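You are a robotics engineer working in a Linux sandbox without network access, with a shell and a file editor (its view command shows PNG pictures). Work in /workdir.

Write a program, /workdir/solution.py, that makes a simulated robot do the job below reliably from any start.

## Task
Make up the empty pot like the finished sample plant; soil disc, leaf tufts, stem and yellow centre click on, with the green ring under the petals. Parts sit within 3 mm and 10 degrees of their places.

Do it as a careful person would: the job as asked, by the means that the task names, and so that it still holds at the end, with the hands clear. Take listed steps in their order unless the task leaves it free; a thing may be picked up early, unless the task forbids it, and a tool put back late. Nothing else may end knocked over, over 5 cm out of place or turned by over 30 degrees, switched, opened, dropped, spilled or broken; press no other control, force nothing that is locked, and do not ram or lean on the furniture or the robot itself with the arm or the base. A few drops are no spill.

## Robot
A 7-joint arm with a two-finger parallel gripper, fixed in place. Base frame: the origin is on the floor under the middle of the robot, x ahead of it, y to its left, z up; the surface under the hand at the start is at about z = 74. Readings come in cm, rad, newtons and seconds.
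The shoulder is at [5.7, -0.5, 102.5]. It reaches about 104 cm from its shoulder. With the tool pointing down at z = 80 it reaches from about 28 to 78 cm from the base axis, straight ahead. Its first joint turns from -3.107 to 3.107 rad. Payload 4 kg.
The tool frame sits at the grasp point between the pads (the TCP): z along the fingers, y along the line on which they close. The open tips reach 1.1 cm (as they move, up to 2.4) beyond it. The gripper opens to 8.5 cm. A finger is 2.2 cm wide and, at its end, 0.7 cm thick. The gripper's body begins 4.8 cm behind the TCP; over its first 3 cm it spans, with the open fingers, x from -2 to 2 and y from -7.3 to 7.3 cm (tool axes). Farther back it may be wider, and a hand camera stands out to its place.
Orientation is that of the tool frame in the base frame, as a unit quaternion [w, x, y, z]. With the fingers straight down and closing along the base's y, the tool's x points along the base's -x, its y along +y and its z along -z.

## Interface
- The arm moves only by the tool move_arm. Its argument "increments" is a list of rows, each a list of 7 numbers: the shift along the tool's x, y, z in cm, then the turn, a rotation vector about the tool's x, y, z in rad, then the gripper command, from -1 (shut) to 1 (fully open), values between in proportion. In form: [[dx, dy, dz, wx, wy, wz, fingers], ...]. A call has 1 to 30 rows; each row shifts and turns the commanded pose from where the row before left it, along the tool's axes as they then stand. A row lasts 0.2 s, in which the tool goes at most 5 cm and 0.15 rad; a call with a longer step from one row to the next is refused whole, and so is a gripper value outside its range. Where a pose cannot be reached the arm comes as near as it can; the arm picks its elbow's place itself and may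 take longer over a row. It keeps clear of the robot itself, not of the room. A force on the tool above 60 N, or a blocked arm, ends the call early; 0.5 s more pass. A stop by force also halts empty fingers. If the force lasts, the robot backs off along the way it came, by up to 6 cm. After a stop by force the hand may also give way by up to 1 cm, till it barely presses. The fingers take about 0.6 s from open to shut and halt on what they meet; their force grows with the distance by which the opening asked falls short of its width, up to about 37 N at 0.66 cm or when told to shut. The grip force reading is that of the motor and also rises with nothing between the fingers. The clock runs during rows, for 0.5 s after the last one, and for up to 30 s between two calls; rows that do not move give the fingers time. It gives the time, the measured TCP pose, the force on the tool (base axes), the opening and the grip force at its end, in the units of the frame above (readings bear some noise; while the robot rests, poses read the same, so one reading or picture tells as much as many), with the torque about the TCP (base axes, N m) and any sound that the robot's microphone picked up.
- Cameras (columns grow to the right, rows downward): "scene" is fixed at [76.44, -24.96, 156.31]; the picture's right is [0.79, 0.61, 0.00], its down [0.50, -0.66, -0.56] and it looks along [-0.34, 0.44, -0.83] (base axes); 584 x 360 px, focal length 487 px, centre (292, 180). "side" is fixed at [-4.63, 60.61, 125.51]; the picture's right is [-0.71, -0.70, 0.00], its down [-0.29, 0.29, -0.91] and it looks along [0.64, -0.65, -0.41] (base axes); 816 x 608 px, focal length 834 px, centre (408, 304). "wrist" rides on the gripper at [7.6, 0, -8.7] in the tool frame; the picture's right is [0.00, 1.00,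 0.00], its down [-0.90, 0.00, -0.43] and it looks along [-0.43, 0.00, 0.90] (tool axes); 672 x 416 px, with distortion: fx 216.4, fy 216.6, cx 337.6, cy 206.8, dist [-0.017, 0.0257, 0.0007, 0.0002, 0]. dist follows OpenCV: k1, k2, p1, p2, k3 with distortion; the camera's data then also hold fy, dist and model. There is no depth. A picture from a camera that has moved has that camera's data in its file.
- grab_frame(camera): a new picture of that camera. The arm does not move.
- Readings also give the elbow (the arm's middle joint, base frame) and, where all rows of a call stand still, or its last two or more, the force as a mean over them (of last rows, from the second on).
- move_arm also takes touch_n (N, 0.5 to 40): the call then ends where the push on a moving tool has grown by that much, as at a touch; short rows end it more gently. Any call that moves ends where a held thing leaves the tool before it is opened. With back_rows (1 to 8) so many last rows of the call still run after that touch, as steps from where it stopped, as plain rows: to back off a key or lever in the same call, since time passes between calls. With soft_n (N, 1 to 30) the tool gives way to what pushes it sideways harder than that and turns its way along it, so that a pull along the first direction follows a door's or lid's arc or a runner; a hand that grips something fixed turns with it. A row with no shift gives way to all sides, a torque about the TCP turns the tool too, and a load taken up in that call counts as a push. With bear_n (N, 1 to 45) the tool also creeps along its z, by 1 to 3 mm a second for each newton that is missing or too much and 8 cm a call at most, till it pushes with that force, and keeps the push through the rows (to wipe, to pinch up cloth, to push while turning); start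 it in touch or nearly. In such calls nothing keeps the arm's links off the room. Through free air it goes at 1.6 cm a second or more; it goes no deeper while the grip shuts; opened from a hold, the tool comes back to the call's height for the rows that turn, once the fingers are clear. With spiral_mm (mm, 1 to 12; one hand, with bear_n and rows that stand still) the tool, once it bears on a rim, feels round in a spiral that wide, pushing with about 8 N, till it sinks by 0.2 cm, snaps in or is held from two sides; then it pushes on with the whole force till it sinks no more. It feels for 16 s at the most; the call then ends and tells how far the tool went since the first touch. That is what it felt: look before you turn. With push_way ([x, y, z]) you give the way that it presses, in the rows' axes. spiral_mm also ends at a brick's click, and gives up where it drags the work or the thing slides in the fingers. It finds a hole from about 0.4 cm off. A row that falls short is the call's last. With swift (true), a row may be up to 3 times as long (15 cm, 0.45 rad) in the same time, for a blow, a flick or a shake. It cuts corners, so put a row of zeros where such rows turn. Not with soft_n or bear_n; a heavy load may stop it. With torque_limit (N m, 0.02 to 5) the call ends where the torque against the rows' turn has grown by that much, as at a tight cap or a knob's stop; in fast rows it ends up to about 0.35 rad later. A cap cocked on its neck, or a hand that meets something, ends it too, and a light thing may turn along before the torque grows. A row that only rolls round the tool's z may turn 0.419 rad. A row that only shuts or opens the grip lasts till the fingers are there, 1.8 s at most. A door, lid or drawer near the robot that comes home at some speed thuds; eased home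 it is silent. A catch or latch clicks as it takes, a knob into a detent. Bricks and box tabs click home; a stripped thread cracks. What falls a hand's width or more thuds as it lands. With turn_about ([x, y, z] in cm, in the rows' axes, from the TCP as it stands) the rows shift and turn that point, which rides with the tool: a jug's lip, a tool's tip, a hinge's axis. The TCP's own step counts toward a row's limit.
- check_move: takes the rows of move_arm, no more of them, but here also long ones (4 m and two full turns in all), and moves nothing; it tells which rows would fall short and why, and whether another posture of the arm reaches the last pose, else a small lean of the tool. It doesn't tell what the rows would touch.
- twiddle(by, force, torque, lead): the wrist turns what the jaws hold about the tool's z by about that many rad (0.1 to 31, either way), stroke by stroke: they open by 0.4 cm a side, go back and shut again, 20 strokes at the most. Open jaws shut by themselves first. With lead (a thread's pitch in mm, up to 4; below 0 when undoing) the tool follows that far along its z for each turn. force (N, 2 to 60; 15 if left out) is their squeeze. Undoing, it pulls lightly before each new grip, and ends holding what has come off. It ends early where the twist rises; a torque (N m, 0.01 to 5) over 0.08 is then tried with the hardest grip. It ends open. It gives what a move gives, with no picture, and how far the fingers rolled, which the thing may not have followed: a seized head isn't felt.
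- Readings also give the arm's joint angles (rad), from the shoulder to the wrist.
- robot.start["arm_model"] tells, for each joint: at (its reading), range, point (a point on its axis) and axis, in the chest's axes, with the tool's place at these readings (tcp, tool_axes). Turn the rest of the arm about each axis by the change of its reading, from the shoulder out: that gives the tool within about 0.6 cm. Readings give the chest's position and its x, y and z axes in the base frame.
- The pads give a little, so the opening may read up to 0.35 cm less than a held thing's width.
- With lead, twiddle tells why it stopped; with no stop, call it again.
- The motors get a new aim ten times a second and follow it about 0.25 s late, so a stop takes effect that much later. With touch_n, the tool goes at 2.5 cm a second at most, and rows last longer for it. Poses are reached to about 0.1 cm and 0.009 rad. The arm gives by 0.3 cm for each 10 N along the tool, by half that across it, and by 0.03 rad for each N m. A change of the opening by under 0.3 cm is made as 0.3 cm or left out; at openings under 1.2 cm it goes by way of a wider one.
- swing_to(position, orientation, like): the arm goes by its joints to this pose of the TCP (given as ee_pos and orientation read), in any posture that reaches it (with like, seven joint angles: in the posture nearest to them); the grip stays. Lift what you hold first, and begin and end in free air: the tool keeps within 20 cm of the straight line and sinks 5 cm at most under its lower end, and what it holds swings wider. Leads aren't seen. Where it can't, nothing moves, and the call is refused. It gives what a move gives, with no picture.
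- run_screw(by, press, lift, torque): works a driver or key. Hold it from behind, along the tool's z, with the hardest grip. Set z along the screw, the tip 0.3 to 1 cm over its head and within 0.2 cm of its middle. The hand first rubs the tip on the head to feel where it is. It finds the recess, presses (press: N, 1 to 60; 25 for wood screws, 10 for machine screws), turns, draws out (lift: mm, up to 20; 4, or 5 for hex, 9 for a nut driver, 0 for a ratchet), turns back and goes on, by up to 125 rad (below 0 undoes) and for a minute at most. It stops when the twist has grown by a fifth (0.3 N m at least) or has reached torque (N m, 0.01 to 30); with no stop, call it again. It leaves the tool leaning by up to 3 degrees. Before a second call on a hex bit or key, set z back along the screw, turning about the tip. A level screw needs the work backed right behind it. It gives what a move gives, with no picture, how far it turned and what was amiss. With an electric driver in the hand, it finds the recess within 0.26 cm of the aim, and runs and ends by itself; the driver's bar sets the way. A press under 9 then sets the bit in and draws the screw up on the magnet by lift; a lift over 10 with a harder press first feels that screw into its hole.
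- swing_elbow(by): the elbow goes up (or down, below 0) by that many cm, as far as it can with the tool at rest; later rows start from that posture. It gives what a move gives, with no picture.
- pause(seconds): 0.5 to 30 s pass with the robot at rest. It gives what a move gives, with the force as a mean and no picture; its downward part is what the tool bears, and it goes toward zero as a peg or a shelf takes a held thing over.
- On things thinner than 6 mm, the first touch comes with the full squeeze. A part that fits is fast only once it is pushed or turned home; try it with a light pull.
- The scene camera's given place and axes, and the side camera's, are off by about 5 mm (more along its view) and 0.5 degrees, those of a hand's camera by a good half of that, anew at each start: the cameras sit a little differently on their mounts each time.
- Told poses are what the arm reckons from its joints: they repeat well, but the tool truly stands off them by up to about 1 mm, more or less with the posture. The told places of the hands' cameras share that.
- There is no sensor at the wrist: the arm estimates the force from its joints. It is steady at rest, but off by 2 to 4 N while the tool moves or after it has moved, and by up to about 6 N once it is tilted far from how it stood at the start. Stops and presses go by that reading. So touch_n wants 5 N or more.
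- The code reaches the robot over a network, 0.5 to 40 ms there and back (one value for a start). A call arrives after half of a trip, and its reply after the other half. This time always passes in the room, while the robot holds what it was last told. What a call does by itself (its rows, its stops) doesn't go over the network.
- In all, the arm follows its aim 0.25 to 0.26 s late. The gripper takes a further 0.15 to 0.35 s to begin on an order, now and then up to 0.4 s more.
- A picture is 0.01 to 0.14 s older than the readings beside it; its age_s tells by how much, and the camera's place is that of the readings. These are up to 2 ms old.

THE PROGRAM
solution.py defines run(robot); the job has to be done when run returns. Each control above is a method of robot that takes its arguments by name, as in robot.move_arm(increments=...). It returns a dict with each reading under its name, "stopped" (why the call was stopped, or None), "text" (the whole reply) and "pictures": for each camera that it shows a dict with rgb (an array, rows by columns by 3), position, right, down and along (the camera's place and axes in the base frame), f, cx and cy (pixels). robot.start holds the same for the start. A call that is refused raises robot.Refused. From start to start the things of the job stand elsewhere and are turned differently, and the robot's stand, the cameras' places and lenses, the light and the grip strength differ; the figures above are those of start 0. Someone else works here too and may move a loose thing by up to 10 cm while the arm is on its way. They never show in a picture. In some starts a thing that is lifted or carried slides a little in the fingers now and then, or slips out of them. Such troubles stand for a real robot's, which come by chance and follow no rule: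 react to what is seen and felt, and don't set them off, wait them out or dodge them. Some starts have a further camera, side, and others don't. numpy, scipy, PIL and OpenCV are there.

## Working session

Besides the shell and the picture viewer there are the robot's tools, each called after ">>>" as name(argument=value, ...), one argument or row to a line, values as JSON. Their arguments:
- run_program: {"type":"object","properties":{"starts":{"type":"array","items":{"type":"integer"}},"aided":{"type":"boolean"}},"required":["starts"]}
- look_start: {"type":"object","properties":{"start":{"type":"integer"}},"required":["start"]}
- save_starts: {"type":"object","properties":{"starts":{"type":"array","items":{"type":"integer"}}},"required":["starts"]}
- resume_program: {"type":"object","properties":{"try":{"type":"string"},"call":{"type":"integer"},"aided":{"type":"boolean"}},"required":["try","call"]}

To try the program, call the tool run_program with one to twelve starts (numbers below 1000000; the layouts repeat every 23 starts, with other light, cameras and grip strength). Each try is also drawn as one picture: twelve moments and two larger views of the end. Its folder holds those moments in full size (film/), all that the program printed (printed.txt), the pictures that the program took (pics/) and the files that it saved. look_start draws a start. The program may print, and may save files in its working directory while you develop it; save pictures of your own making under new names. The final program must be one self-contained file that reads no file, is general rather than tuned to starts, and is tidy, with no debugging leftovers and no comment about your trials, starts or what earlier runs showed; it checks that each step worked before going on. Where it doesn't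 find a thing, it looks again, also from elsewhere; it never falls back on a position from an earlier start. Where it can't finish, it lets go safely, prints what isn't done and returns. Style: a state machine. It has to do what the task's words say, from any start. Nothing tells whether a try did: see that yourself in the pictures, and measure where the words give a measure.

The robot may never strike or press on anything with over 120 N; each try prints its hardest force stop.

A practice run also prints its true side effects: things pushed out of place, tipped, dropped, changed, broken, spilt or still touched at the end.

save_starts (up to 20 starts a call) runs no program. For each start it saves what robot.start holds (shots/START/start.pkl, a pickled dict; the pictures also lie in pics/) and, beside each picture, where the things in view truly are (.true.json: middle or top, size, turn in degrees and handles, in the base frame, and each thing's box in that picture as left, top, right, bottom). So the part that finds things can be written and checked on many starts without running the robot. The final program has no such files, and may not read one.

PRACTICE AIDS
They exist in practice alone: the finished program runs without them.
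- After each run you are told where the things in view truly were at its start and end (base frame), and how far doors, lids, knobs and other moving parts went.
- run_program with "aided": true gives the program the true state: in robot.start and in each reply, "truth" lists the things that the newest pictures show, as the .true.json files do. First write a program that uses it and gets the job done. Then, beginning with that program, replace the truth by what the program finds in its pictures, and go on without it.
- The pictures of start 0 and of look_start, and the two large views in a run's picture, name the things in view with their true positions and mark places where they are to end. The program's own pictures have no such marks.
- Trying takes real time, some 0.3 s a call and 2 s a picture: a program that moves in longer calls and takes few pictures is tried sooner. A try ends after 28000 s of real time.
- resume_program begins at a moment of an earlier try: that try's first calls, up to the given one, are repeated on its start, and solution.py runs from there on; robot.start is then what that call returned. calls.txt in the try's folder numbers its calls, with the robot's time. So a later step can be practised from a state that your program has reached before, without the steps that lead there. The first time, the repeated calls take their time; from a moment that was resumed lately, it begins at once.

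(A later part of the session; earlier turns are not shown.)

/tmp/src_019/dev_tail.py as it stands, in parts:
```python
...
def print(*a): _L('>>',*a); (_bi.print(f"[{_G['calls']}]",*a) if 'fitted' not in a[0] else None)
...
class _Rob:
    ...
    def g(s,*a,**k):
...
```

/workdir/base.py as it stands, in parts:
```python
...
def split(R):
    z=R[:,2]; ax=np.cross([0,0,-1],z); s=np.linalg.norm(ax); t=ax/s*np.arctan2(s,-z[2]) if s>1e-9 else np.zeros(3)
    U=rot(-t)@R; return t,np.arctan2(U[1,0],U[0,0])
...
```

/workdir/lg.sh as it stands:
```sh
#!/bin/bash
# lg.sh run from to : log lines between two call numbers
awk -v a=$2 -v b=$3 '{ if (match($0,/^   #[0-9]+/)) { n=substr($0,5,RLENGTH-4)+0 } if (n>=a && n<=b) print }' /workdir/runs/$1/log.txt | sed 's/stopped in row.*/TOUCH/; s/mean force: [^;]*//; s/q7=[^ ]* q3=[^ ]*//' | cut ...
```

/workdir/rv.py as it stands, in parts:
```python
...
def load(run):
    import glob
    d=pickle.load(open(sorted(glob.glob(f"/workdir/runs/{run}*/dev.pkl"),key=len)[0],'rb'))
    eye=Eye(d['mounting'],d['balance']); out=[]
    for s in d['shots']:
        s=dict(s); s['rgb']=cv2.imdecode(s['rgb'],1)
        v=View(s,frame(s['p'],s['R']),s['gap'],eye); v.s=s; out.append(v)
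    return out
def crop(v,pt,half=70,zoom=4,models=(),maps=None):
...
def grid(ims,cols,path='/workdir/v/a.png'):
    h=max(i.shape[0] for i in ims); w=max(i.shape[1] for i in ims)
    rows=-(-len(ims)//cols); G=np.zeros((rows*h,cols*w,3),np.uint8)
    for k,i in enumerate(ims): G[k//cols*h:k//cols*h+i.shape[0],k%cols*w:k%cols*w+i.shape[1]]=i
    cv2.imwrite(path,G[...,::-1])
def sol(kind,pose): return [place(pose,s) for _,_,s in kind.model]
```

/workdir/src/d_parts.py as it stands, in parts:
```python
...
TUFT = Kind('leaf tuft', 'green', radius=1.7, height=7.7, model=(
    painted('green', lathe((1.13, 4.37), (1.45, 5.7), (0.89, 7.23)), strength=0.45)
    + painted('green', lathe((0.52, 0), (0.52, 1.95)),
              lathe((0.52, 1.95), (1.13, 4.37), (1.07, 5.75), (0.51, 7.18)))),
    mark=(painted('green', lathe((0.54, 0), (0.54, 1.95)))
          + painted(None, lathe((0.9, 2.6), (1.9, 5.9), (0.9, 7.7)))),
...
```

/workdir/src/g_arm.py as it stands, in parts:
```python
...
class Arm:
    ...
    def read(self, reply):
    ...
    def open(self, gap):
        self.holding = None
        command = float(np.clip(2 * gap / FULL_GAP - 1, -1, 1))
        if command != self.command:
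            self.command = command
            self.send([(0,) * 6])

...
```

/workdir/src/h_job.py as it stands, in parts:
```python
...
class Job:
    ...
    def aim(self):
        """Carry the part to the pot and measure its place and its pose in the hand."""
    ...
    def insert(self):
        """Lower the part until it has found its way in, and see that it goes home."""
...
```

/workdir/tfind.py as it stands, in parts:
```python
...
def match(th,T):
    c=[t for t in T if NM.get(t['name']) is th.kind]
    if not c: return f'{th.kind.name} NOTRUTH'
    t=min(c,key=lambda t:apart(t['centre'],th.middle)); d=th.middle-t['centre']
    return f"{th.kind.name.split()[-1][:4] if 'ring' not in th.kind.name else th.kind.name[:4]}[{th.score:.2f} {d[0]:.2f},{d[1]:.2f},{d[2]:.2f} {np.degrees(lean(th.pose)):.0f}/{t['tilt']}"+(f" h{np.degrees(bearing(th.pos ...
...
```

```bash
cd /workdir && ./lg.sh 022_start37 34 56 170; echo; ./lg.sh 022_start32 38 56 170
```

```text
   #34 1r  [38.52, 23.58, 77.5] F[1.2, -0.7, 1.4] g1.6   
   #35 4r {'touch_n': 25} [38.51, 23.57, 79.01] F[0.1, -0.8, -0.3] g1.6   
   #36 1r  [38.55, 23.59, 81.52] F[0.4, -0.5, 0.0] g1.6   
    held [-0.03 -0.    3.49] [ 0.  0. -1.] soil disc [38.53 23.58 79.78] lean 0 h14 err [-0.07 -0.02 -0.02] tilt 0
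== aim soil disc t=84.5 call=36
   #37 16r  [50.66, 8.46, 92.93] F[-1.7, -0.1, 1.0] g1.56   
   #38 pic 14
      fit n=2 v=1 score 0.96 moved [-0.05 -0.03  0.  ] rot [0. 0. 0.]
      fit n=7 v=1 score 0.79 moved [ 0.27  0.21 -0.  ] rot [ 0.   -0.   -1.69]
    held [0.31 0.01 3.49] [ 0.  0. -1.] soil disc [50.91  8.65 91.19] lean 0 h110 err [0.21 0.15 0.89] tilt 0
    seat [56.07 12.88 80.7 ] vs pot [0. 0. 0.] pot [56.07 12.88 78.65] lean 0 h0 err [-0.23 -0.02  0.05] tilt 0
== insert soil disc t=88.3 call=38
   #39 2r  [55.86, 12.77, 92.94] F[-0.1, 0.3, 1.0] g1.56  rel [0.08 0.04 8.75] 
   #40 2r  [55.77, 12.67, 86.61] F[0.4, -0.8, 1.8] g1.56  rel [-0.06  0.02  2.42] 
   #41 1r  [55.86, 12.66, 86.6] F[1.1, -0.3, 0.2] g1.56  rel [ 0.   -0.05  2.41] 
   #42 16r {'touch_n': 5.0} [55.96, 12.73, 86.24] F[2.0, 0.0, 1.6] g1.56  rel [ 0.13 -0.05  2.05] TOUCH
   #43 4r {'bear_n': 8, 'spiral_mm': 5} [56.19, 13.01, 85.5] F[0.1, -0.8, -0.4] g1.56  rel [0.5  0.01 1.31] ; the tool went since the first touch: [0.2, 0.25, -0.7] ; TOU
   #44 1r  [56.21, 13.03, 87.33] F[1.2, -0.6, 0.2] g1.56  rel [0.53 0.   3.14] 
>> the soil disc did not go in
== aim soil disc t=103.1 call=44
   #45 9r  [50.58, 8.05, 92.89] F[-0.1, 0.1, 0.3] g1.56   
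   #46 pic 15
      fit n=2 v=1 score 0.95 moved [-0.03  0.03  0.  ] rot [0. 0. 0.]
      fit n=7 v=1 score 0.80 moved [-0.04 -0.03  0.  ] rot [-0.    0.    0.09]
    held [0.25 0.01 3.49] [ 0.  0. -1.] soil disc [50.78  8.21 91.15] lean 0 h111 err [0.18 0.11 0.75] tilt 2
    seat [56.04 12.91 80.7 ] vs pot [0. 0. 0.] pot [56.04 12.91 78.65] lean 0 h0 err [-0.26  0.01  0.05] tilt 0
== insert soil disc t=105.4 call=46
   #47 3r  [55.83, 12.91, 92.92] F[0.0, -1.1, 0.0] g1.56  rel [0.09 0.12 8.73] 
   #48 2r  [55.84, 12.62, 86.6] F[-0.4, -1.2, 0.4] g1.56  rel [-0.07 -0.07  2.41] 
   #49 1r  [55.84, 12.81, 86.57] F[0.0, -1.0, 0.1] g1.56  rel [0.05 0.07 2.38] 
   #50 1r  [55.8, 12.64, 86.68] F[0.4, -0.6, -0.1] g1.56  rel [-0.09 -0.03  2.49] 
   #51 16r {'touch_n': 5.0} [55.94, 12.71, 86.27] F[0.2, -0.4, 1.7] g1.56  rel [ 0.06 -0.08  2.08] TOUCH
   #52 4r {'bear_n': 8, 'spiral_mm': 5} [56.08, 12.89, 85.06] F[-0.9, -2.0, 1.9] g1.56  rel [ 0.29 -0.04  0.87] ; the tool went since the first touch: [0.08, 0.12, -1.06]
   #53 1r  [55.99, 12.83, 85.05] F[-0.1, -1.4, 0.9] g1.56  rel [ 0.19 -0.02  0.86] 
   #54 4r {'bear_n': 8} [56.07, 12.85, 85.06] F[-1.9, -1.8, 7.9] g1.56  rel [ 0.27 -0.06  0.87] 
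   #55 1r  [56.07, 12.84, 85.06] F[0.0, -0.5, 7.1] g1.56  rel [ 0.27 -0.07  0.87] 
   #56 4r {'bear_n': 10} [56.06, 12.82, 85.05] F[-0.4, -0.8, 9.0] g1.56  rel [ 0.25 -0.08  0.86] 

   #38 1r  [59.64, 30.71, 82.48] F[-0.6, -0.6, -1.0] g1.57   
    held [ 0.04 -0.    3.55] [-0.  0. -1.] soil disc [59.68 30.74 80.68] lean 0 h-120 err [-0.02 -0.06 -0.02] tilt 0
== aim soil disc t=84.8 call=38
   #39 20r  [55.64, 1.36, 93.03] F[0.0, -0.2, 1.2] g1.57   
   #40 pic 15
      fit n=2 v=1 score 0.89 moved [ 0.01 -0.06  0.  ] rot [0. 0. 0.]
      fit n=7 v=1 score 0.79 moved [ 0.32  0.18 -0.  ] rot [0.01 0.01 2.84]
    held [0.41 0.03 3.55] [-0.  0. -1.] soil disc [55.99  1.56 91.23] lean 0 h44 err [0.29 0.16 1.03] tilt 0
    seat [61.51  5.34 80.7 ] vs pot [0. 0. 0.] pot [61.51  5.34 78.65] lean 0 h0 err [-0.09 -0.06  0.05] tilt 0
== insert soil disc t=89.4 call=40
   #41 2r  [61.2, 5.2, 93.0] F[0.3, -1.2, -0.7] g1.57  rel [0.05 0.01 8.75] 
   #42 2r  [61.1, 5.17, 86.69] F[0.1, -0.1, 0.8] g1.57  rel [-0.01  0.04  2.44] 
   #43 16r {'touch_n': 5.0} [61.25, 5.21, 86.4] F[2.1, 1.5, 2.7] g1.57  rel [ 0.16 -0.02  2.16] TOUCH
   #44 4r {'bear_n': 8, 'spiral_mm': 5} [61.46, 5.51, 85.62] F[0.3, -1.1, 0.5] g1.57  rel [0.46 0.14 1.37] ; the tool went since the first touch: [0.25, 0.3, -0.78] ; TOU
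   #45 1r  [61.53, 5.6, 87.58] F[-0.4, -0.2, 1.2] g1.57  rel [0.58 0.18 3.33] 
>> the soil disc did not go in
== aim soil disc t=108.8 call=45
   #46 9r  [55.2, 1.35, 92.97] F[-0.3, 0.0, -0.2] g1.57   
   #47 pic 16
      fit n=2 v=1 score 0.89 moved [-0.19 -0.01  0.  ] rot [0. 0. 0.]
      fit n=7 v=1 score 0.81 moved [-0.14 -0.08  0.  ] rot [-0.    0.01  2.15]
    held [0.25 0.02 3.55] [-0.  0. -1.] soil disc [55.43  1.45 91.17] lean 0 h106 err [0.23 0.05 0.77] tilt 6
    seat [61.32  5.33 80.7 ] vs pot [0. 0. 0.] pot [61.32  5.33 78.65] lean 0 h0 err [-0.08 -0.07  0.05] tilt 0
== insert soil disc t=111.1 call=47
   #48 3r  [61.16, 5.3, 92.88] F[0.8, 0.1, -1.0] g1.57  rel [0.1  0.02 8.63] 
   #49 2r  [61.09, 5.14, 86.76] F[-0.4, 0.7, 0.5] g1.57  rel [-0.04 -0.08  2.51] 
   #50 1r  [61.09, 5.27, 86.56] F[-0.4, 0.3, 0.1] g1.57  rel [0.02 0.03 2.31] 
   #51 16r {'touch_n': 5.0} [61.19, 5.3, 86.22] F[0.5, -0.1, 0.5] g1.57  rel [0.13 0.01 1.97] TOUCH
   #52 4r {'bear_n': 8, 'spiral_mm': 5} [61.31, 5.41, 85.18] F[-1.2, -0.8, 1.1] g1.57  rel [0.3  0.02 0.93] ; the tool went since the first touch: [0.07, 0.09, -0.91] ; T
   #53 4r {'bear_n': 8} [61.36, 5.39, 85.14] F[-3.5, -0.4, 8.4] g1.57  rel [ 0.35 -0.01  0.89] 
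   #54 1r  [61.35, 5.38, 85.14] F[-1.2, 0.2, 7.8] g1.57  rel [ 0.35 -0.02  0.89] 
   #55 4r {'bear_n': 10} [61.34, 5.38, 85.14] F[-1.8, 0.0, 10.5] g1.57  rel [ 0.34 -0.01  0.89] 
   #56 1r  [61.34, 5.38, 85.14] F[-0.7, -0.7, 10.6] g1.57  rel [ 0.35 -0.01  0.89] 
```

```bash
cd /workdir && ./lg.sh 022_start40 184 216 150; echo ...; ./lg.sh 022_start40 228 262 150
```

```text
   #184 1r  [62.73, -16.39, 85.56] F[0.5, 2.8, -1.8] g1.15   
   #185 1r  [62.73, -16.39, 85.56] F[0.5, 2.8, -1.8] g1.15   
   #186 4r {'touch_n': 25} [62.74, -16.41, 87.1] F[0.1, 1.5, -1.6] g1.15   
   #187 1r  [62.76, -16.39, 89.54] F[1.1, 1.1, -1.9] g1.15   
    held [ 0.12 -0.04 10.69] [-0.  0. -1.] stem [ 62.83 -16.39  85.17] lean 0 h-79 err [-0.07  0.11 -0.03] tilt 0
== aim stem t=269.2 call=187
   #188 19r  [58.81, 6.96, 101.39] F[-0.4, 1.3, 0.4] g1.15   
   #189 pic 39
   #190 4r  [58.55, -4.98, 101.45] F[-0.6, -0.2, -2.3] g1.15   
   #191 pic 40
      fit n=21 v=2 score 0.83 moved [0.23 0.05 0.  ] rot [0.  0.  0.2]
      fit n=3 v=1 score 0.88 moved [ 0.01 -0.08  0.  ] rot [-0.46 -0.04  0.  ]
    held [ 0.13  0.03 10.69] [-0. -0. -1.] stem [58.61 -5.   97.08] lean 0 h55 err [-0.09 -0.   -0.02] tilt 1
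    seat [59.04  1.02 83.3 ] vs pot [0. 0. 0.] pot [59.04  1.02 78.65] lean 0 h0 err [0.04 0.12 0.05] tilt 0
== insert stem t=274.9 call=191
   #192 2r  [58.98, 0.99, 101.38] F[-0.5, 2.1, -1.9] g1.15  rel [ 0.01 -0.09  7.39] 
   #193 2r  [59.03, 1.0, 95.67] F[2.1, 2.9, -2.1] g1.15  rel [ 0.08 -0.03  1.68] 
   #194 1r  [58.91, 1.04, 95.56] F[2.1, 2.0, -1.6] g1.15  rel [-0.04  0.01  1.57] 
   #195 12r {'touch_n': 5.0} [58.94, 1.03, 94.11] F[-0.1, 1.2, 0.3] g1.15  rel [-0.01 -0.    0.12] TOUCH
   #196 1r  [58.82, 1.02, 94.11] F[1.5, -0.5, -0.3] g1.15  rel [-0.11 -0.04  0.12] 
   #197 1r  [58.71, 0.9, 94.1] F[1.7, 1.0, 0.9] g1.15  rel [-0.22 -0.1   0.11] 
   #198 4r {'bear_n': 8} [58.82, 0.87, 94.08] F[0.3, 0.7, 8.4] g1.15  rel [-0.07 -0.12  0.09] 
   #199 1r  [58.78, 0.85, 94.08] F[1.0, 1.5, 9.0] g1.15  rel [-0.06 -0.14  0.09] 
   #200 4r {'bear_n': 10} [58.78, 0.84, 94.07] F[0.6, 1.6, 10.2] g1.15  rel [-0.06 -0.15  0.08] 
   #201 1r  [58.7, 0.79, 94.08] F[0.5, 1.5, 9.4] g1.15  rel [-0.12 -0.18  0.09] 
   #202 1r  [58.61, 0.76, 94.07] F[0.4, 1.6, 8.5] g1.15  rel [-0.21 -0.22  0.08] 
   #203 1r  [58.55, 0.7, 94.07] F[0.3, 1.2, 8.4] g1.15  rel [-0.27 -0.28  0.08] 
   #204 4r {'bear_n': 12} [58.53, 0.7, 94.06] F[-0.2, 0.7, 11.2] g1.15  rel [-0.27 -0.3   0.07] 
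   #205 1r  [58.38, 0.65, 94.05] F[0.6, 0.5, 11.6] g1.15  rel [-0.41 -0.35  0.06] 
   #206 1r  [58.33, 0.6, 94.04] F[0.9, 0.7, 11.4] g1.15  rel [-0.46 -0.38  0.05] 
   #207 1r  [58.23, 0.49, 94.04] F[0.8, 1.0, 11.2] g1.15  rel [-0.56 -0.49  0.05] 
   #208 1r  [58.92, 0.94, 94.07] F[-1.5, -0.2, 1.5] g1.15  rel [-0.03 -0.12  0.08] 
   #209 1r  [58.93, 0.98, 94.26] F[-0.3, -0.9, -2.6] g1.15  rel [-0.02 -0.08  0.27] 
   #210 1r  [58.93, 1.03, 94.51] F[-0.5, 0.1, -3.5] g1.15  rel [-0.    0.02  0.52] 
   #211 1r  [58.94, 1.0, 94.39] F[-0.7, 0.4, -2.0] g1.15  rel [ 0.01 -0.01  0.4 ] 
   #212 1r  [58.91, 1.03, 96.48] F[-0.6, 3.1, -2.6] g1.15  rel [-0.02  0.02  2.49] 
>> the stem did not go in
== lay_flat stem t=294.2 call=212
   #213 pic 41
   #214 23r  [40.38, -21.62, 86.98] F[-0.3, 0.8, -0.4] g1.15   
   #215 14r {'touch_n': 5} [40.4, -21.61, 84.68] F[0.2, 0.0, -1.3] g1.15   TOUCH
   #216 1r  [40.41, -21.62, 84.77] F[0.5, 0.6, -2.0] g1.15   
...
   #228 1r  [40.1, -21.31, 84.64] F[-0.5, 0.7, -0.8] g1.15   
   #229 4r {'touch_n': 25} [40.11, -21.33, 86.13] F[0.0, 0.7, -2.3] g1.15   
   #230 1r  [40.08, -21.35, 88.65] F[-0.3, 0.6, -2.4] g1.15   
    held [-0.12 -0.04 10.64] [ 0.01  0.   -1.  ] stem [ 40.05 -21.33  84.33] lean 0 h165 err [-0.05  0.07  0.03] tilt 0
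== aim stem t=321.0 call=230
   #231 24r  [59.29, 6.93, 101.4] F[-0.5, 0.8, -0.6] g1.15   
   #232 pic 45
   #233 4r  [59.0, -5.01, 101.23] F[-2.0, 1.1, -1.4] g1.15   
   #234 pic 46
      fit n=21 v=2 score 0.83 moved [ 0.   -0.01  0.  ] rot [ 0.    0.   -0.15]
      fit n=3 v=1 score 0.89 moved [-0.    0.02  0.  ] rot [ 0.1   0.03 -0.  ]
    held [-0.12 -0.06 10.64] [ 0.01  0.01 -1.  ] stem [58.95 -5.   96.92] lean 0 h-67 err [-0.05  0.    0.02] tilt 0
    seat [59.04  1.01 83.3 ] vs pot [0. 0. 0.] pot [59.04  1.01 78.65] lean 0 h0 err [0.04 0.11 0.05] tilt 0
== insert stem t=327.7 call=234
   #235 2r  [59.02, 1.04, 101.28] F[-0.1, 2.7, 0.8] g1.15  rel [-0.06  0.05  7.34] 
   #236 2r  [59.14, 1.04, 95.59] F[-0.1, 0.7, -0.3] g1.15  rel [0.08 0.03 1.65] 
   #237 1r  [59.08, 0.93, 95.45] F[0.4, 0.9, -1.5] g1.15  rel [ 0.03 -0.08  1.51] 
   #238 1r  [59.01, 1.09, 95.59] F[1.2, 0.6, -1.7] g1.15  rel [-0.05  0.08  1.65] 
   #239 12r {'touch_n': 5.0} [59.11, 1.07, 94.8] F[1.0, 0.9, -1.3] g1.15  rel [0.05 0.06 0.86] TOUCH
   #240 1r  [59.01, 1.06, 95.56] F[1.2, 0.7, -2.7] g1.15  rel [-0.01  0.05  1.71] 
   #241 1r  [59.03, 0.94, 95.56] F[0.9, 1.2, -0.7] g1.15  rel [ 0.03 -0.07  1.71] 
   #242 1r  [58.97, 0.96, 95.38] F[2.8, 1.4, -1.4] g1.15  rel [-0.05 -0.05  1.53] 
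   #243 12r {'touch_n': 5.0} [58.92, 0.99, 94.09] F[-0.3, 1.8, -0.2] g1.15  rel [-0.1  -0.02  0.24] TOUCH
   #244 1r  [58.78, 1.01, 94.13] F[0.2, 2.8, -1.2] g1.15  rel [-0.28 -0.01  0.28] 
   #245 1r  [58.67, 1.04, 94.07] F[0.8, 1.9, -1.8] g1.15  rel [-0.41 -0.02  0.22] 
   #246 1r  [58.51, 1.06, 94.1] F[1.0, 1.9, -2.7] g1.15  rel [-0.57 -0.01  0.25] 
   #247 4r {'bear_n': 8} [58.6, 1.1, 94.06] F[-0.7, 1.5, 8.8] g1.15  rel [-0.44  0.04  0.21] 
   #248 1r  [58.42, 1.11, 94.04] F[1.2, 0.8, 7.6] g1.15  rel [-0.56  0.04  0.19] 
   #249 1r  [58.33, 1.08, 94.03] F[1.7, 0.7, 8.1] g1.15  rel [-0.67  0.03  0.18] 
   #250 4r {'bear_n': 10} [58.33, 1.06, 94.02] F[1.2, 0.9, 9.8] g1.15  rel [-0.67  0.01  0.17] 
   #251 1r  [58.26, 1.08, 93.99] F[1.4, 0.8, 9.6] g1.15  rel [-0.72  0.03  0.14] 
   #252 1r  [58.18, 1.07, 93.99] F[1.2, 2.1, 9.8] g1.15  rel [-0.8   0.02  0.14] 
   #253 1r  [58.08, 1.08, 93.98] F[1.3, 2.3, 10.3] g1.15  rel [-0.9   0.03  0.13] 
   #254 1r  [58.86, 1.0, 94.07] F[-1.7, 1.5, 1.6] g1.15  rel [-0.27 -0.04  0.22] 
   #255 1r  [58.94, 1.0, 94.27] F[-1.8, 1.9, -2.1] g1.15  rel [-0.19 -0.04  0.42] 
   #256 1r  [58.94, 1.0, 94.36] F[-1.2, 2.8, -2.3] g1.15  rel [-0.16 -0.04  0.51] 
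   #257 1r  [58.96, 1.01, 94.51] F[-1.4, 2.4, -2.4] g1.15  rel [-0.14 -0.03  0.66] 
   #258 1r  [58.95, 1.02, 94.51] F[-1.4, 2.4, -2.3] g1.15  rel [-0.16 -0.02  0.66] 
   #259 1r  [58.87, 1.0, 96.33] F[1.4, 1.9, -2.0] g1.15  rel [-0.23 -0.04  2.48] 
>> the stem did not go in
== lay_flat stem t=350.4 call=259
   #260 pic 47
   #261 23r  [40.57, -21.79, 86.84] F[1.0, 0.0, -1.1] g1.15   
   #262 14r {'touch_n': 5} [40.64, -21.81, 84.65] F[0.8, 2.3, 1.7] g1.15   TOUCH
```

```bash
cd /workdir && cat > pr.py <<'E'
import re,glob,sys,numpy as np
np.set_printoptions(precision=2,suppress=True,linewidth=200)
name=sys.argv[2]
for f in sorted(glob.glob(f'runs/{sys.argv[1]}*/log.txt')):
    t=open(f).read()
    for blk in re.findall(r'== insert '+name+r'.*?\n(.*?)(?=\n==|\n>>)',t,re.S):
        rows=[]
        for l in blk.split('\n'):
            m=re.match(r"\s+#(\d+) (\d+)r (\{.*?\})? ?(\[.*?\]) F(\[.*?\]) g(\S+).*rel \[(.*?)\]",l)
            if m: rows.append((m[3] or '',np.array(eval(m[4])),np.array(eval(m[5])),np.array([float(x) for x in m[7].split()]),'snap' in l))
        k=[i for i,r in enumerate(rows) if 'touch' in r[0]]
        if not k: continue
        k=k[-1]; p0=rows[k][1]; idle=rows[k-1][2]
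        out=f"{f[5:-8]:12} touchF {(rows[k][2]-idle)[:2]} |"
        for r in rows[k+1:]:
            if 'bear' in r[0]: d=r[1]-p0; F=r[2]-idle; out+=f" {r[0][11:-1]}:({d[0]:.2f},{d[1]:.2f})({F[0]:.1f},{F[1]:.1f})"+('*' if r[4] else '')
        print(out)
E
python3 pr.py '02[0-2]' 'yellow centre'
```

```text
020_start0   touchF [-0.1  0.1] | 8:(-0.02,-0.01)(-0.3,0.3) 10:(0.00,-0.01)(-0.9,-0.1) 12:(0.00,-0.01)(-0.9,0.3) 14:(0.01,-0.01)(-1.1,0.2) 16:(0.02,-0.01)(-1.2,0.1) 18:(0.01,-0.02)(-1.8,-0.1)*
020_start1   touchF [0.  0.7] |
020_start1   touchF [-0.6  0.5] | 8:(-0.02,0.01)(0.3,1.2) 10:(0.02,0.02)(0.0,1.0) 12:(0.03,0.02)(-0.1,0.9) 14:(0.05,0.03)(-0.3,0.9) 16:(0.05,0.03)(-0.7,0.9)*
020_start16  touchF [-0.3 -1.5] | 8:(0.03,-0.08)(-1.5,-0.6) 10:(0.02,-0.11)(-0.9,-0.6) 12:(0.04,-0.12)(-1.6,-0.3) 14:(-0.01,-0.14)(-0.2,0.0) 16:(-0.03,-0.09)(-0.7,-0.1)*
020_start2   touchF [0.  0.2] | 8:(-0.01,-0.04)(-1.1,0.9) 10:(-0.01,0.01)(-1.5,-0.8) 12:(-0.06,-0.01)(0.0,0.2) 14:(-0.04,-0.04)(-0.2,0.8) 16:(-0.06,-0.09)(0.1,1.6)*
020_start3   touchF [-0.3  1.8] | 8:(0.04,0.10)(0.0,0.6) 10:(0.03,0.12)(0.1,0.0) 12:(0.06,0.11)(-0.6,0.0) 14:(0.07,0.12)(-0.6,0.0) 16:(0.08,0.12)(-0.8,-0.1) 18:(0.09,0.11)(-1.7,0.2)*
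020_start4   touchF [1.  0.4] | 8:(0.05,0.01)(-0.2,0.3) 10:(0.04,-0.02)(0.6,0.5) 12:(0.06,-0.02)(0.0,0.7) 14:(0.06,-0.02)(0.1,0.7) 16:(0.07,0.00)(-1.8,0.7)*
021_start13  touchF [-0.1 -0.2] | 8:(-0.03,0.01)(1.1,-1.1) 10:(0.05,0.00)(-1.0,-0.2) 12:(0.06,-0.03)(-0.7,-0.4) 14:(0.08,-0.02)(-1.7,0.0) 16:(0.05,-0.01)(-1.0,0.7)*
021_start18  touchF [ 0.7 -0.5] | 8:(0.02,0.03)(0.4,-1.2) 10:(0.03,0.02)(-0.2,-0.9) 12:(0.01,0.01)(0.7,-0.4) 14:(0.04,-0.02)(-0.3,-0.8)*
021_start19  touchF [ 0.1 -1.2] | 8:(0.00,-0.01)(-0.7,-0.5) 10:(0.02,0.02)(-1.4,-1.1) 12:(-0.01,0.00)(-1.0,-0.4) 14:(-0.03,0.01)(-0.4,-0.6) 16:(-0.01,0.01)(-2.7,0.2)*
021_start20  touchF [-0.8  0.4] | 8:(0.04,0.00)(-2.3,0.3) 10:(-0.02,0.03)(-0.9,-0.3) 12:(-0.01,0.03)(-1.4,-0.5) 14:(-0.05,0.01)(0.1,0.9)*
021_start21  touchF [-0.4  0.4] | 8:(0.03,0.00)(-1.7,0.3) 10:(-0.01,0.04)(-1.0,-0.4) 12:(-0.02,0.02)(-0.7,0.2) 14:(0.01,0.04)(-1.9,-0.3) 16:(-0.06,-0.01)(-1.1,0.0)*
021_start22  touchF [-0.2 -0.3] | 8:(0.01,-0.01)(-1.3,-0.3) 10:(0.00,0.01)(-1.0,-0.5) 12:(0.03,0.00)(-1.6,-0.3) 14:(0.00,-0.02)(-1.4,0.0) 16:(-0.02,-0.01)(-2.2,0.7)*
021_start6   touchF [-0.6  1.2] | 8:(0.05,0.00)(-1.4,1.4) 10:(0.05,0.08)(-1.4,0.5) 12:(0.00,0.12)(-0.5,0.6) 14:(0.00,0.13)(-0.9,0.8) 16:(0.01,0.09)(-1.7,0.2)*
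021_start7   touchF [ 1.2 -1.2] | 8:(0.11,-0.08)(-0.6,0.3) 10:(0.12,-0.11)(-2.0,0.6) 12:(0.09,-0.09)(-1.5,0.8) 14:(0.07,-0.06)(-0.5,0.7) 16:(0.02,-0.08)(-0.8,1.4)*
021_start9   touchF [-1.1 -0.6] | 8:(0.03,0.00)(-3.1,-0.8) 10:(-0.02,-0.01)(-1.5,-0.5) 12:(-0.04,-0.02)(-1.2,-0.3) 14:(-0.04,-0.02)(-2.1,0.1)*
022_start28  touchF [ 1.9 -0.2] | 8:(0.12,-0.06)(-0.7,1.2) 10:(0.11,-0.03)(-1.1,0.7) 12:(0.12,-0.02)(-1.4,0.4) 14:(0.12,-0.03)(-1.9,-0.1) 16:(-0.01,-0.04)(-0.6,-1.3)*
022_start29  touchF [-1.7 -0.1] | 8:(-0.08,0.02)(-0.1,-2.0) 10:(-0.06,-0.04)(-0.6,-1.2) 12:(-0.04,-0.04)(-1.0,-1.2) 14:(-0.07,-0.09)(-0.1,-0.7) 16:(-0.02,-0.09)(-0.8,0.1)*
022_start31  touchF [ 1.3 -0.1] | 8:(0.00,-0.02)(0.8,-0.2) 10:(0.00,-0.02)(0.7,-0.1) 12:(0.03,-0.03)(0.4,-0.3) 14:(0.05,-0.03)(-0.3,-0.1) 16:(0.07,0.00)(-0.2,0.4)*
022_start33  touchF [1.  0.2] | 8:(0.01,0.00)(0.6,0.4) 10:(-0.01,-0.02)(1.1,0.8) 12:(0.01,-0.02)(0.3,1.1) 14:(0.04,-0.02)(-0.3,1.0) 16:(0.04,-0.02)(-0.2,1.1) 18:(0.05,-0.03)(-0.5,1.3)*
022_start34  touchF [-1.9  1.2] | 8:(-0.04,0.07)(0.4,-1.4) 10:(-0.02,0.04)(0.0,-0.3) 12:(0.01,0.04)(-0.7,0.1) 14:(0.04,0.04)(-1.0,-0.1) 16:(0.01,0.05)(-0.4,0.2)*
022_start37  touchF [-1.   0.5] | 8:(0.00,-0.01)(-0.9,1.1) 10:(-0.01,0.03)(-0.7,-0.3) 12:(0.05,0.01)(-1.4,-0.5) 14:(-0.03,0.01)(0.2,-0.3) 16:(-0.06,0.00)(0.1,0.1)*
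022_start38  touchF [2.6 1.3] | 8:(0.07,0.07)(-1.5,-1.2) 10:(0.03,0.05)(0.4,0.2) 12:(0.04,0.04)(0.4,0.3) 14:(0.06,0.04)(0.5,0.2) 16:(0.10,0.02)(-0.7,-0.2)*
022_start40  touchF [ 1.2 -0.2] | 8:(0.01,0.01)(0.7,-0.7) 10:(0.04,0.01)(0.5,-0.8) 12:(0.05,-0.01)(0.6,-0.3) 14:(0.10,0.01)(-0.7,-0.2)*
```

```bash
cd /workdir && ./lg.sh 022_start28 236 260 170; echo ...; ./lg.sh 022_start28 56 68 170; echo; ./lg.sh 022_start30 188 222 150 | grep -v "^   #[0-9]* [12]r  "; ./lg.sh 022_start30 255 270 150
```

```text
   #236 pic 51
      fit n=25 v=1 score 0.79 moved [0.02 0.03 0.  ] rot [ 0.    0.   -0.14]
      fit n=4 v=1 score 0.88 moved [ 0.01 -0.04  0.  ] rot [0. 0. 0.]
>> stem fitted
== choose  t=359.2 call=236
== inspect green ring t=359.2 call=236
   #237 18r  [46.2, 0.6, 81.99] F[-0.8, -0.4, -1.4] g2.09   
   #238 pic 52
   #239 10r  [46.18, -11.37, 81.95] F[-1.8, 0.2, 0.8] g2.09   
   #240 pic 53
    green ring [49.2  -5.25 75.4 ] lean 0 h0 err [-0.1  -0.05  0.  ] tilt 0
== grasp green ring t=366.2 call=240
   #241 1r  [46.19, -11.37, 81.88] F[-1.7, -0.1, 0.0] g3.55   
   #242 8r  [49.18, -5.2, 79.79] F[-1.4, -0.5, 0.5] g3.55   
   #243 pic 54
      fit n=7 v=1 score 0.92 moved [ 0.03 -0.    0.  ] rot [0. 0. 0.]
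   #244 1r  [49.22, -5.15, 79.69] F[0.7, -0.4, -0.4] g3.55   
   #245 6r {'touch_n': 7} [49.26, -5.36, 77.43] F[-0.3, -0.4, 0.3] g3.55   
   #246 1r  [49.24, -5.36, 77.46] F[-0.4, 0.1, -0.2] g1.87   
   #247 1r  [49.24, -5.36, 77.46] F[-0.4, 0.1, -0.1] g1.87   
   #248 4r {'touch_n': 25} [49.22, -5.35, 78.98] F[-0.9, 0.1, -1.1] g1.87   
   #249 1r  [49.25, -5.37, 81.49] F[0.8, -0.6, -2.1] g1.87   
    held [-0.04  0.    2.53] [ 0. -0. -1.] green ring [49.22 -5.36 79.46] lean 0 h-177 err [-0.08 -0.06 -0.34] tilt 2
== aim green ring t=376.6 call=249
   #250 22r  [55.54, 20.7, 100.45] F[-0.1, -0.5, -0.3] g1.87   
   #251 pic 55
   #252 4r  [58.66, 9.04, 100.42] F[-0.5, 0.1, -0.9] g1.87   
   #253 pic 56
      fit n=25 v=2 score 0.81 moved [-0.01 -0.03  0.  ] rot [ 0.    0.   -0.08]
      fit n=3 v=2 score 0.66 moved [ 0.01 -0.04  0.  ] rot [0. 0. 0.]
      fit n=7 v=1 score 0.92 moved [-0.26 -0.06  0.  ] rot [ 0.06  0.01 11.61]
      fit n=1 v=1 score 0.74 moved [ 0.12  0.01 -0.  ] rot [0. 0. 0.]
    held [-0.19  0.01  2.53] [ 0. -0. -1.] green ring [58.48  8.99 98.39] lean 0 h12 err [-0.22 -0.11 -0.41] tilt 2
    seat [57.1 14.8 93.3] vs pot [ 0.01 -0.04  0.  ] pot [57.09 14.84 78.65] lean 0 h0 err [-0.01 -0.06  0.05] tilt 0
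== insert green ring t=382.9 call=253
   #254 2r  [57.31, 14.86, 100.43] F[-0.1, -0.2, -0.5] g1.87  rel [0.04 0.04 4.6 ] 
   #255 1r  [57.27, 14.77, 99.26] F[0.1, -1.2, -0.2] g1.87  rel [ 0.   -0.04  3.43] 
   #256 21r {'touch_n': 5.0} [57.31, 14.84, 98.08] F[-0.1, -0.1, 1.4] g1.87  rel [0.05 0.03 2.25] TOUCH
   #257 4r {'bear_n': 7} [57.32, 14.84, 98.08] F[-0.8, -0.3, 6.6] g1.87  rel [0.06 0.03 2.25] 
   #258 1r  [57.27, 14.82, 98.1] F[-0.5, -0.2, -0.4] g1.87  rel [-0.    0.    2.27] 
   #259 1r  [57.23, 14.76, 100.0] F[-0.2, -0.4, 0.3] g1.87  rel [-0.04 -0.05  4.17] 
>> the green ring did not go in
== lay_flat green ring t=390.0 call=259
   #260 24r  [41.04, -10.16, 78.97] F[-0.3, -1.0, -0.2] g1.87   
...
   #56 pic 17
   #57 10r  [64.52, 21.25, 88.55] F[-0.4, 0.4, 1.0] g2.45   
   #58 pic 18
    leaf tuft [64.29 27.85 78.75] lean 0 h0 err [-0.01 -0.15  0.05] tilt 0
== grasp leaf tuft t=110.0 call=58
   #59 1r  [64.52, 21.26, 88.57] F[-0.4, 0.4, 0.9] g5.23   
   #60 8r  [64.28, 27.82, 85.27] F[-0.9, -1.1, 0.0] g5.23   
   #61 pic 19
      fit n=3 v=1 score 0.79 moved [0.02 0.07 0.  ] rot [0. 0. 0.]
   #62 1r  [64.33, 27.89, 85.21] F[0.3, 0.1, 0.0] g5.23   
   #63 8r {'touch_n': 7} [64.33, 27.99, 82.15] F[-1.1, 0.8, 0.6] g5.23   
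   #64 1r  [64.25, 28.05, 82.23] F[-0.7, 0.3, 0.3] g3.29   
   #65 1r  [64.25, 28.04, 82.23] F[-0.8, 0.3, 0.4] g3.29   
   #66 4r {'touch_n': 25} [64.26, 28.0, 83.69] F[-0.3, 0.4, -1.9] g2.95   
   #67 1r  [64.25, 28.03, 86.22] F[-0.1, 0.4, 0.2] g2.57   
>> grasp: the part slipped out of the fingers
== recover leaf tuft t=121.8 call=67
   #68 2r  [64.25, 28.01, 91.19] F[0.5, -0.4, -1.0] g2.57   
== survey leaf tuft t=122.7 call=68

   #190 4r {'touch_n': 25} [47.17, 38.98, 82.7] F[1.1, -0.2, 0.2] g3.39   
    held [-0.01  0.02  7.22] [ 0. -0. -1.] leaf tuft [47.13 38.93 81.78] lean 0 h-27 err [ 0.03 -0.07 -0.02] tilt 0
== aim leaf tuft t=294.9 call=191
   #192 23r  [62.17, 5.28, 93.69] F[0.6, -1.3, 0.6] g3.39   
   #193 pic 40
      fit n=18 v=1 score 0.93 moved [-0.12 -0.19  0.  ] rot [0.   0.   0.26]
      fit n=1 v=1 score 0.65 moved [0.02 0.02 0.  ] rot [0. 0. 0.]
      fit n=2 v=1 score 0.84 moved [ 0.08 -0.26  0.01] rot [-2.57 -0.79 -0.01]
    held [-0.24 -0.13  7.21] [ 0.04  0.02 -1.  ] leaf tuft [62.19  5.2  90.32] lean 3 h110 err [ 0.09 -0.1   0.02] tilt 0
    seat [61.9   5.02 81.5 ] vs pot [0.02 0.02 0.  ] pot [64.05  3.08 78.65] lean 0 h0 err [ 0.15 -0.12  0.05] tilt 0
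== insert leaf tuft t=300.1 call=193
   #198 12r {'touch_n': 5.0} [61.94, 4.89, 89.44] F[0.4, 0.7, -0.1] g3.39  rel [-0.03  0.06  0.72] TOUCH
   #203 12r {'touch_n': 5.0} [62.11, 4.99, 89.62] F[0.7, -0.9, 0.9] g3.39  rel [-0.03 -0.12  1.05] TOUCH
   #208 12r {'touch_n': 5.0} [62.01, 4.86, 89.42] F[0.4, 0.5, 0.6] g3.39  rel [-0.04  0.04  0.85] TOUCH
   #211 12r {'touch_n': 5.0} [61.92, 5.09, 89.65] F[-0.6, 0.4, 1.8] g3.39  rel [ 0.15 -0.08  1.08] TOUCH
   #214 12r {'touch_n': 5.0} [62.09, 4.93, 89.69] F[-0.8, 1.5, 0.7] g3.39  rel [-0.06 -0.07  1.12] TOUCH
   #218 12r {'touch_n': 5.0} [62.05, 4.83, 89.71] F[1.8, 1.3, 1.0] g3.39  rel [-0.12 -0.01  1.14] TOUCH
   #221 12r {'touch_n': 5.0} [61.91, 4.81, 89.43] F[0.9, 0.1, 0.2] g3.39  rel [0.04 0.14 0.86] TOUCH
   #255 1r  [61.75, 5.15, 89.64] F[1.0, -0.5, 16.8] g3.39  rel [ 0.02 -0.07  0.45] 
   #256 4r {'bear_n': 18} [61.75, 5.16, 89.64] F[0.8, -0.6, 18.3] g3.39  rel [ 0.02 -0.08  0.45] 
   #257 4r {'bear_n': 20} [61.75, 5.16, 89.64] F[0.3, -0.6, 19.6] g3.39  rel [ 0.02 -0.08  0.45] 
   #258 1r  [61.68, 5.18, 89.64] F[1.2, -0.7, 19.2] g3.39  rel [ 0.07 -0.05  0.45] 
   #259 4r {'bear_n': 22} [61.66, 5.21, 89.63] F[0.8, -0.8, 22.1] g3.39  rel [ 0.11 -0.06  0.44] 
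   #260 4r {'bear_n': 24} [61.72, 5.24, 89.6] F[0.3, 0.0, 23.8] g3.39  rel [ 0.06 -0.15  0.41] 
   #261 1r  [61.61, 5.27, 89.61] F[1.4, 0.0, 23.1] g3.39  rel [ 0.17 -0.11  0.42] 
   #262 4r {'bear_n': 26} [61.73, 5.37, 89.54] F[0.9, 0.6, 25.9] g3.39  rel [ 0.13 -0.29  0.35] 
   #263 1r  [61.68, 5.41, 89.54] F[1.4, 0.6, 24.7] g3.39  rel [ 0.2  -0.29  0.35] 
   #264 4r {'bear_n': 28} [61.75, 5.65, 89.43] F[1.7, 3.1, 25.7] g3.36  rel [ 0.32 -0.56  0.24] 
   #265 1r  [61.8, 5.43, 89.44] F[1.4, 2.4, 6.5] g3.36  rel [ 0.25 -0.38  0.25] 
   #266 1r  [61.71, 5.2, 89.71] F[0.4, 0.8, 1.5] g3.36  rel [ 0.14 -0.03  0.52] 
   #267 1r  [61.75, 5.19, 89.92] F[0.3, 0.5, 0.9] g3.36  rel [ 0.08 -0.04  0.73] 
   #268 1r  [61.76, 5.19, 89.91] F[0.4, 0.4, 1.0] g3.36  rel [ 0.08 -0.04  0.72] 
   #269 1r  [61.75, 5.16, 91.58] F[-0.2, -0.6, 1.1] g3.36  rel [ 0.06 -0.01  2.39] 
>> the leaf tuft did not go in
== lay_flat leaf tuft t=376.8 call=269
   #270 pic 41
```

```bash
cd /workdir && python3 -c "
from rv import *
V=load('022_start30')
v=V[40]; H=v.tool@v.s['held']
print(v.s['truth'] and [(t['name'],t['centre'],t['tilt']) for t in v.s['truth'] if 'tuft' in t['name'] or 'pot' in t['name']])
a=crop(v,H[:3,3],70,5,[(sol(TUFT,H),(255,255,0))]); b=crop(v,H[:3,3],70,5,maps=['green'])
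grid([a,b],2)
"
```

```text
[('empty flower pot', [63.9, 3.2, 78.6], 0), ('leaf tuft', [66.1, 1.3, 85.4], 0), ('leaf tuft', [65.9, 5.4, 85.4], 0), ('leaf tuft', [62.1, 5.3, 90.3], 0), ('leaf tuft', [61.9, 1.1, 85.4], 0)]
```

View /workdir/v/a.png

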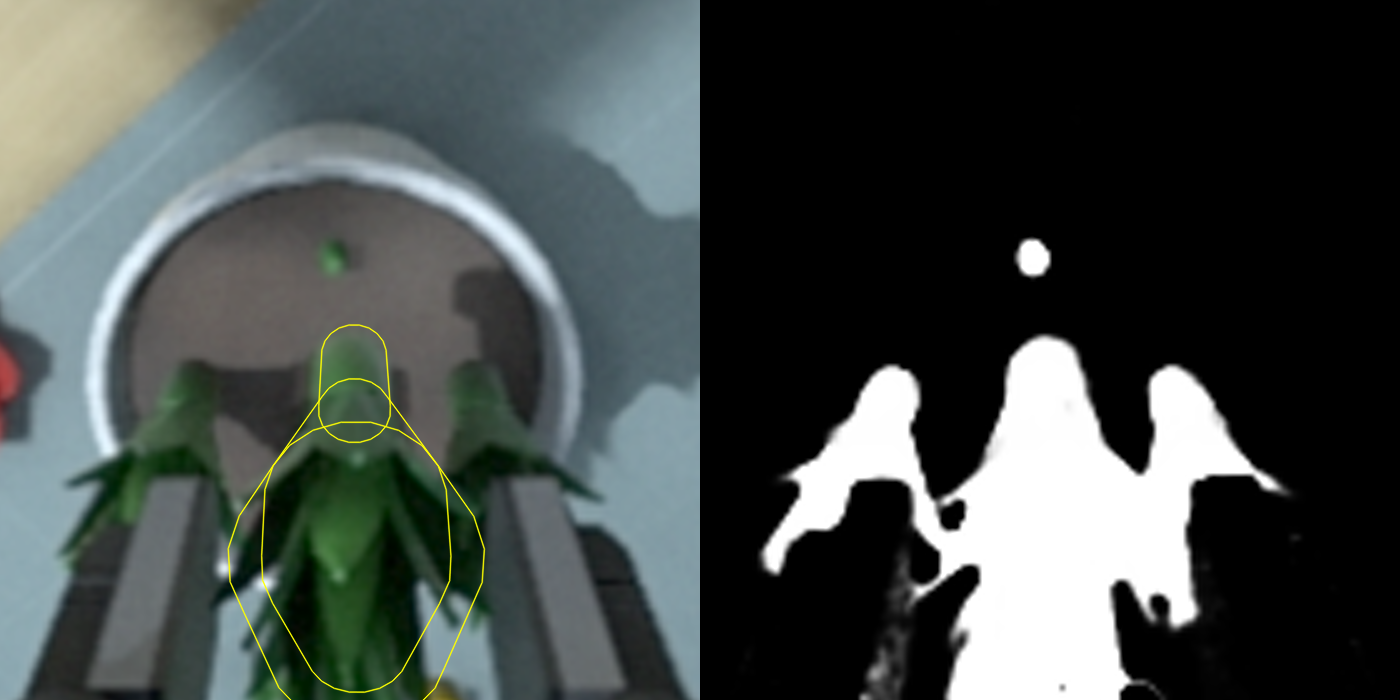

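```bash
cd /workdir && cat > pr2.py <<'E'
import re,glob,sys,numpy as np
np.set_printoptions(precision=2,suppress=True,linewidth=200)
name=sys.argv[2]
for f in sorted(glob.glob(f'runs/{sys.argv[1]}*/log.txt')):
    t=open(f).read(); out=f[5:-8].ljust(12)
    for m in re.finditer(r'held \[([^\n]*?)\] \[([^\n]*?)\] '+name+r'[^\n]*\n== aim(?:(?!\n==).)*?held \[([^\n]*?)\] \[([^\n]*?)\] [^\n]*?tilt (\d+)\n[^\n]*\n== insert(.*?)(?=\n==|\n>>)',t,re.S):
        a,b=[np.array([float(x) for x in m[k].split()]) for k in (1,3)]
        z=[float(x) for x in re.findall(r"touch_n.*rel \[\s*\S+\s+\S+\s+(\S+?)\s*\]",m[6])]
        out+=f" | {b[0]-a[0]:5.2f} {b[1]-a[1]:5.2f} t{m[5]} {len(z)}"+(f"({z[0]:.2f})" if len(z)>1 else '')
    print(out)
E
python3 pr2.py '02[0-2]' 'leaf tuft'
```

```text
020_start0   | -0.06  0.07 t0 1 | -0.17  0.03 t1 1 |  0.14  0.15 t1 1 | -0.03  0.21 t1 1
020_start1   | -0.03 -0.04 t0 1 |  0.00  0.00 t1 1 |  0.28 -0.07 t1 1 |  0.00  0.00 t1 1
020_start16  | -0.11  0.04 t0 1 | -0.16 -0.03 t1 1 | -0.39  0.08 t0 1 | -0.23 -0.13 t1 1
020_start2   | -0.08  0.00 t1 1 |  0.11  0.11 t1 1 |  0.24  0.03 t0 1 |  0.09 -0.19 t1 1
020_start3   | -0.07  0.05 t1 1 | -0.05  0.00 t0 1 | -0.16  0.07 t1 1 |  0.02  0.24 t0 1 | -0.15  0.31 t1 1
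020_start4   |  0.09  0.11 t0 1 | -0.07 -0.06 t1 1 |  0.11 -0.04 t1 1 |  0.19  0.20 t1 1
020_start6  
020_start7  
021_start13  | -0.16  0.12 t1 2(0.70) | -0.04 -0.09 t1 1 | -0.22 -0.20 t1 1 | -0.13 -0.03 t1 4(0.79)
021_start18  | -0.18 -0.10 t7 1 | -0.04  0.42 t6 1 |  0.17 -0.03 t7 1 |  0.02 -0.17 t8 1
021_start19  |  0.01 -0.26 t1 1 |  0.06  0.10 t1 1 |  0.00  0.00 t0 1 | -0.07 -0.05 t1 1
021_start20  | -0.15 -0.01 t1 2(0.81) | -0.05  0.11 t1 2(0.88) |  0.03  0.12 t0 2(0.86) |  0.03  0.15 t0 1
021_start21  |  0.00  0.00 t1 1 | -0.14 -0.08 t0 1 |  0.15 -0.08 t2 1 | -0.02 -0.18 t1 1
021_start22  |  0.16  0.01 t0 1 | -0.17  0.64 t5 1 | -0.02  0.16 t2 1 | -0.03  0.51 t3 1
021_start6   | -0.12 -0.02 t0 1 | -0.08  0.17 t1 1 |  0.00  0.00 t0 4(0.98) |  0.00  0.00 t0 17(1.01)
021_start7   | -0.17  0.04 t1 1 | -0.01 -0.04 t1 4(0.78) | -0.09  0.37 t4 1 | -0.02 -0.22 t0 1 |  0.25  0.05 t1 1
021_start9   |  0.00  0.13 t1 1 |  0.00  0.00 t1 6(0.94) | -0.22  0.33 t1 1 |  0.00  0.22 t0 1
022_start28  |  0.00  0.01 t0 1 | -0.07 -0.13 t1 1 |  0.00  0.09 t1 1 | -0.19  0.01 t1 1
022_start29  | -0.08 -0.09 t0 1 | -0.09  0.23 t2 1 | -0.18 -0.10 t1 1 | -0.39 -0.03 t0 1
022_start30  | -0.16  0.11 t0 1 | -0.07  0.60 t7 1 | -0.11 -0.19 t1 1 | -0.23 -0.15 t0 14(0.72) | -0.13 -0.25 t1 1
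022_start31  |  0.09 -0.03 t0 1 | -0.12  0.00 t1 1 |  0.26 -0.19 t0 2(0.96) | -0.05 -0.20 t0 1
022_start32  | -0.16 -0.03 t1 2(0.91) | -0.13  0.03 t1 1 | -0.14  0.10 t0 1 | -0.18  0.49 t5 1
022_start33  |  0.09  0.13 t1 1 | -0.13 -0.03 t1 1 |  0.17 -0.17 t1 1 |  0.02 -0.31 t0 1
022_start34  | -0.18  0.14 t0 1 | -0.05 -0.18 t1 1 | -0.01 -0.21 t0 1 | -0.23  0.02 t0 1
022_start37  | -0.18  0.08 t1 1 | -0.06  0.01 t1 1 |  0.05 -0.03 t1 1 | -0.03 -0.21 t1 1
022_start38  |  0.08  0.02 t1 1 | -0.25 -0.04 t0 1 |  0.06 -0.23 t0 1 | -0.10 -0.27 t0 1
022_start40  | -0.04 -0.01 t0 1 | -0.04  0.21 t2 1 |  0.10  0.02 t0 1 | -0.15  0.14 t0 1
```

```bash
cd /workdir && grep -A3 "^   #[0-9]* pic" runs/021_start6/log.txt | grep -B3 "fit n=2 v=1 score 0.[0-4]" | cut -c1-120; grep -A3 "^   #[0-9]* pic" runs/021_start9/log.txt runs/021_start19/log.txt runs/021_start21/log.txt | grep -B3 "fit n=2 v=1 score 0.[0-4]" | cut -c1-140
```

```text
   #148 pic 32
      fit n=15 v=1 score 0.92 moved [0.07 0.11 0.  ] rot [0.  0.  0.2]
      fit n=1 v=1 score 0.67 moved [ 0.08 -0.04  0.  ] rot [0. 0. 0.]
      fit n=2 v=1 score 0.22 moved [ 0.28 -0.05  0.01] rot [-0.49 -2.76 -0.01]
--
   #188 pic 37
      fit n=18 v=1 score 0.92 moved [-0.09  0.07  0.  ] rot [0.   0.   0.29]
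      fit n=1 v=1 score 0.66 moved [0.07 0.07 0.  ] rot [0. 0. 0.]
      fit n=2 v=1 score 0.00 moved [0.18 0.12 0.  ] rot [ 1.19 -1.7  -0.01]
runs/021_start9/log.txt:   #102 pic 24
runs/021_start9/log.txt-      fit n=12 v=1 score 0.95 moved [-0.13 -0.07  0.  ] rot [0.  0.  1.1]
runs/021_start9/log.txt-      fit n=1 v=1 score 0.63 moved [-0.08  0.08  0.  ] rot [0. 0. 0.]
runs/021_start9/log.txt-      fit n=2 v=1 score 0.16 moved [-0.23  0.15  0.01] rot [ 1.44  2.22 -0.  ]
--
runs/021_start19/log.txt:   #152 pic 32
runs/021_start19/log.txt-      fit n=15 v=1 score 0.90 moved [ 0.12 -0.21  0.  ] rot [0.   0.   1.14]
runs/021_start19/log.txt-      fit n=1 v=1 score 0.59 moved [ 0.12 -0.03  0.  ] rot [0. 0. 0.]
runs/021_start19/log.txt-      fit n=2 v=1 score 0.25 moved [-0.27 -0.07  0.01] rot [-0.69  2.67  0.01]
```

```bash
cd /workdir && python3 -c "
from rv import *
ims=[]
for r,i in (('021_start6',32),('021_start6',37),('021_start9',24),('021_start19',32)):
    V=load(r); v=V[i]; H=v.tool@v.s['held']
    ims.append(crop(v,H[:3,3],60,4,[(sol(TUFT,H),(255,255,0))]))
grid(ims,4)
"
```

```text
(no output)
```

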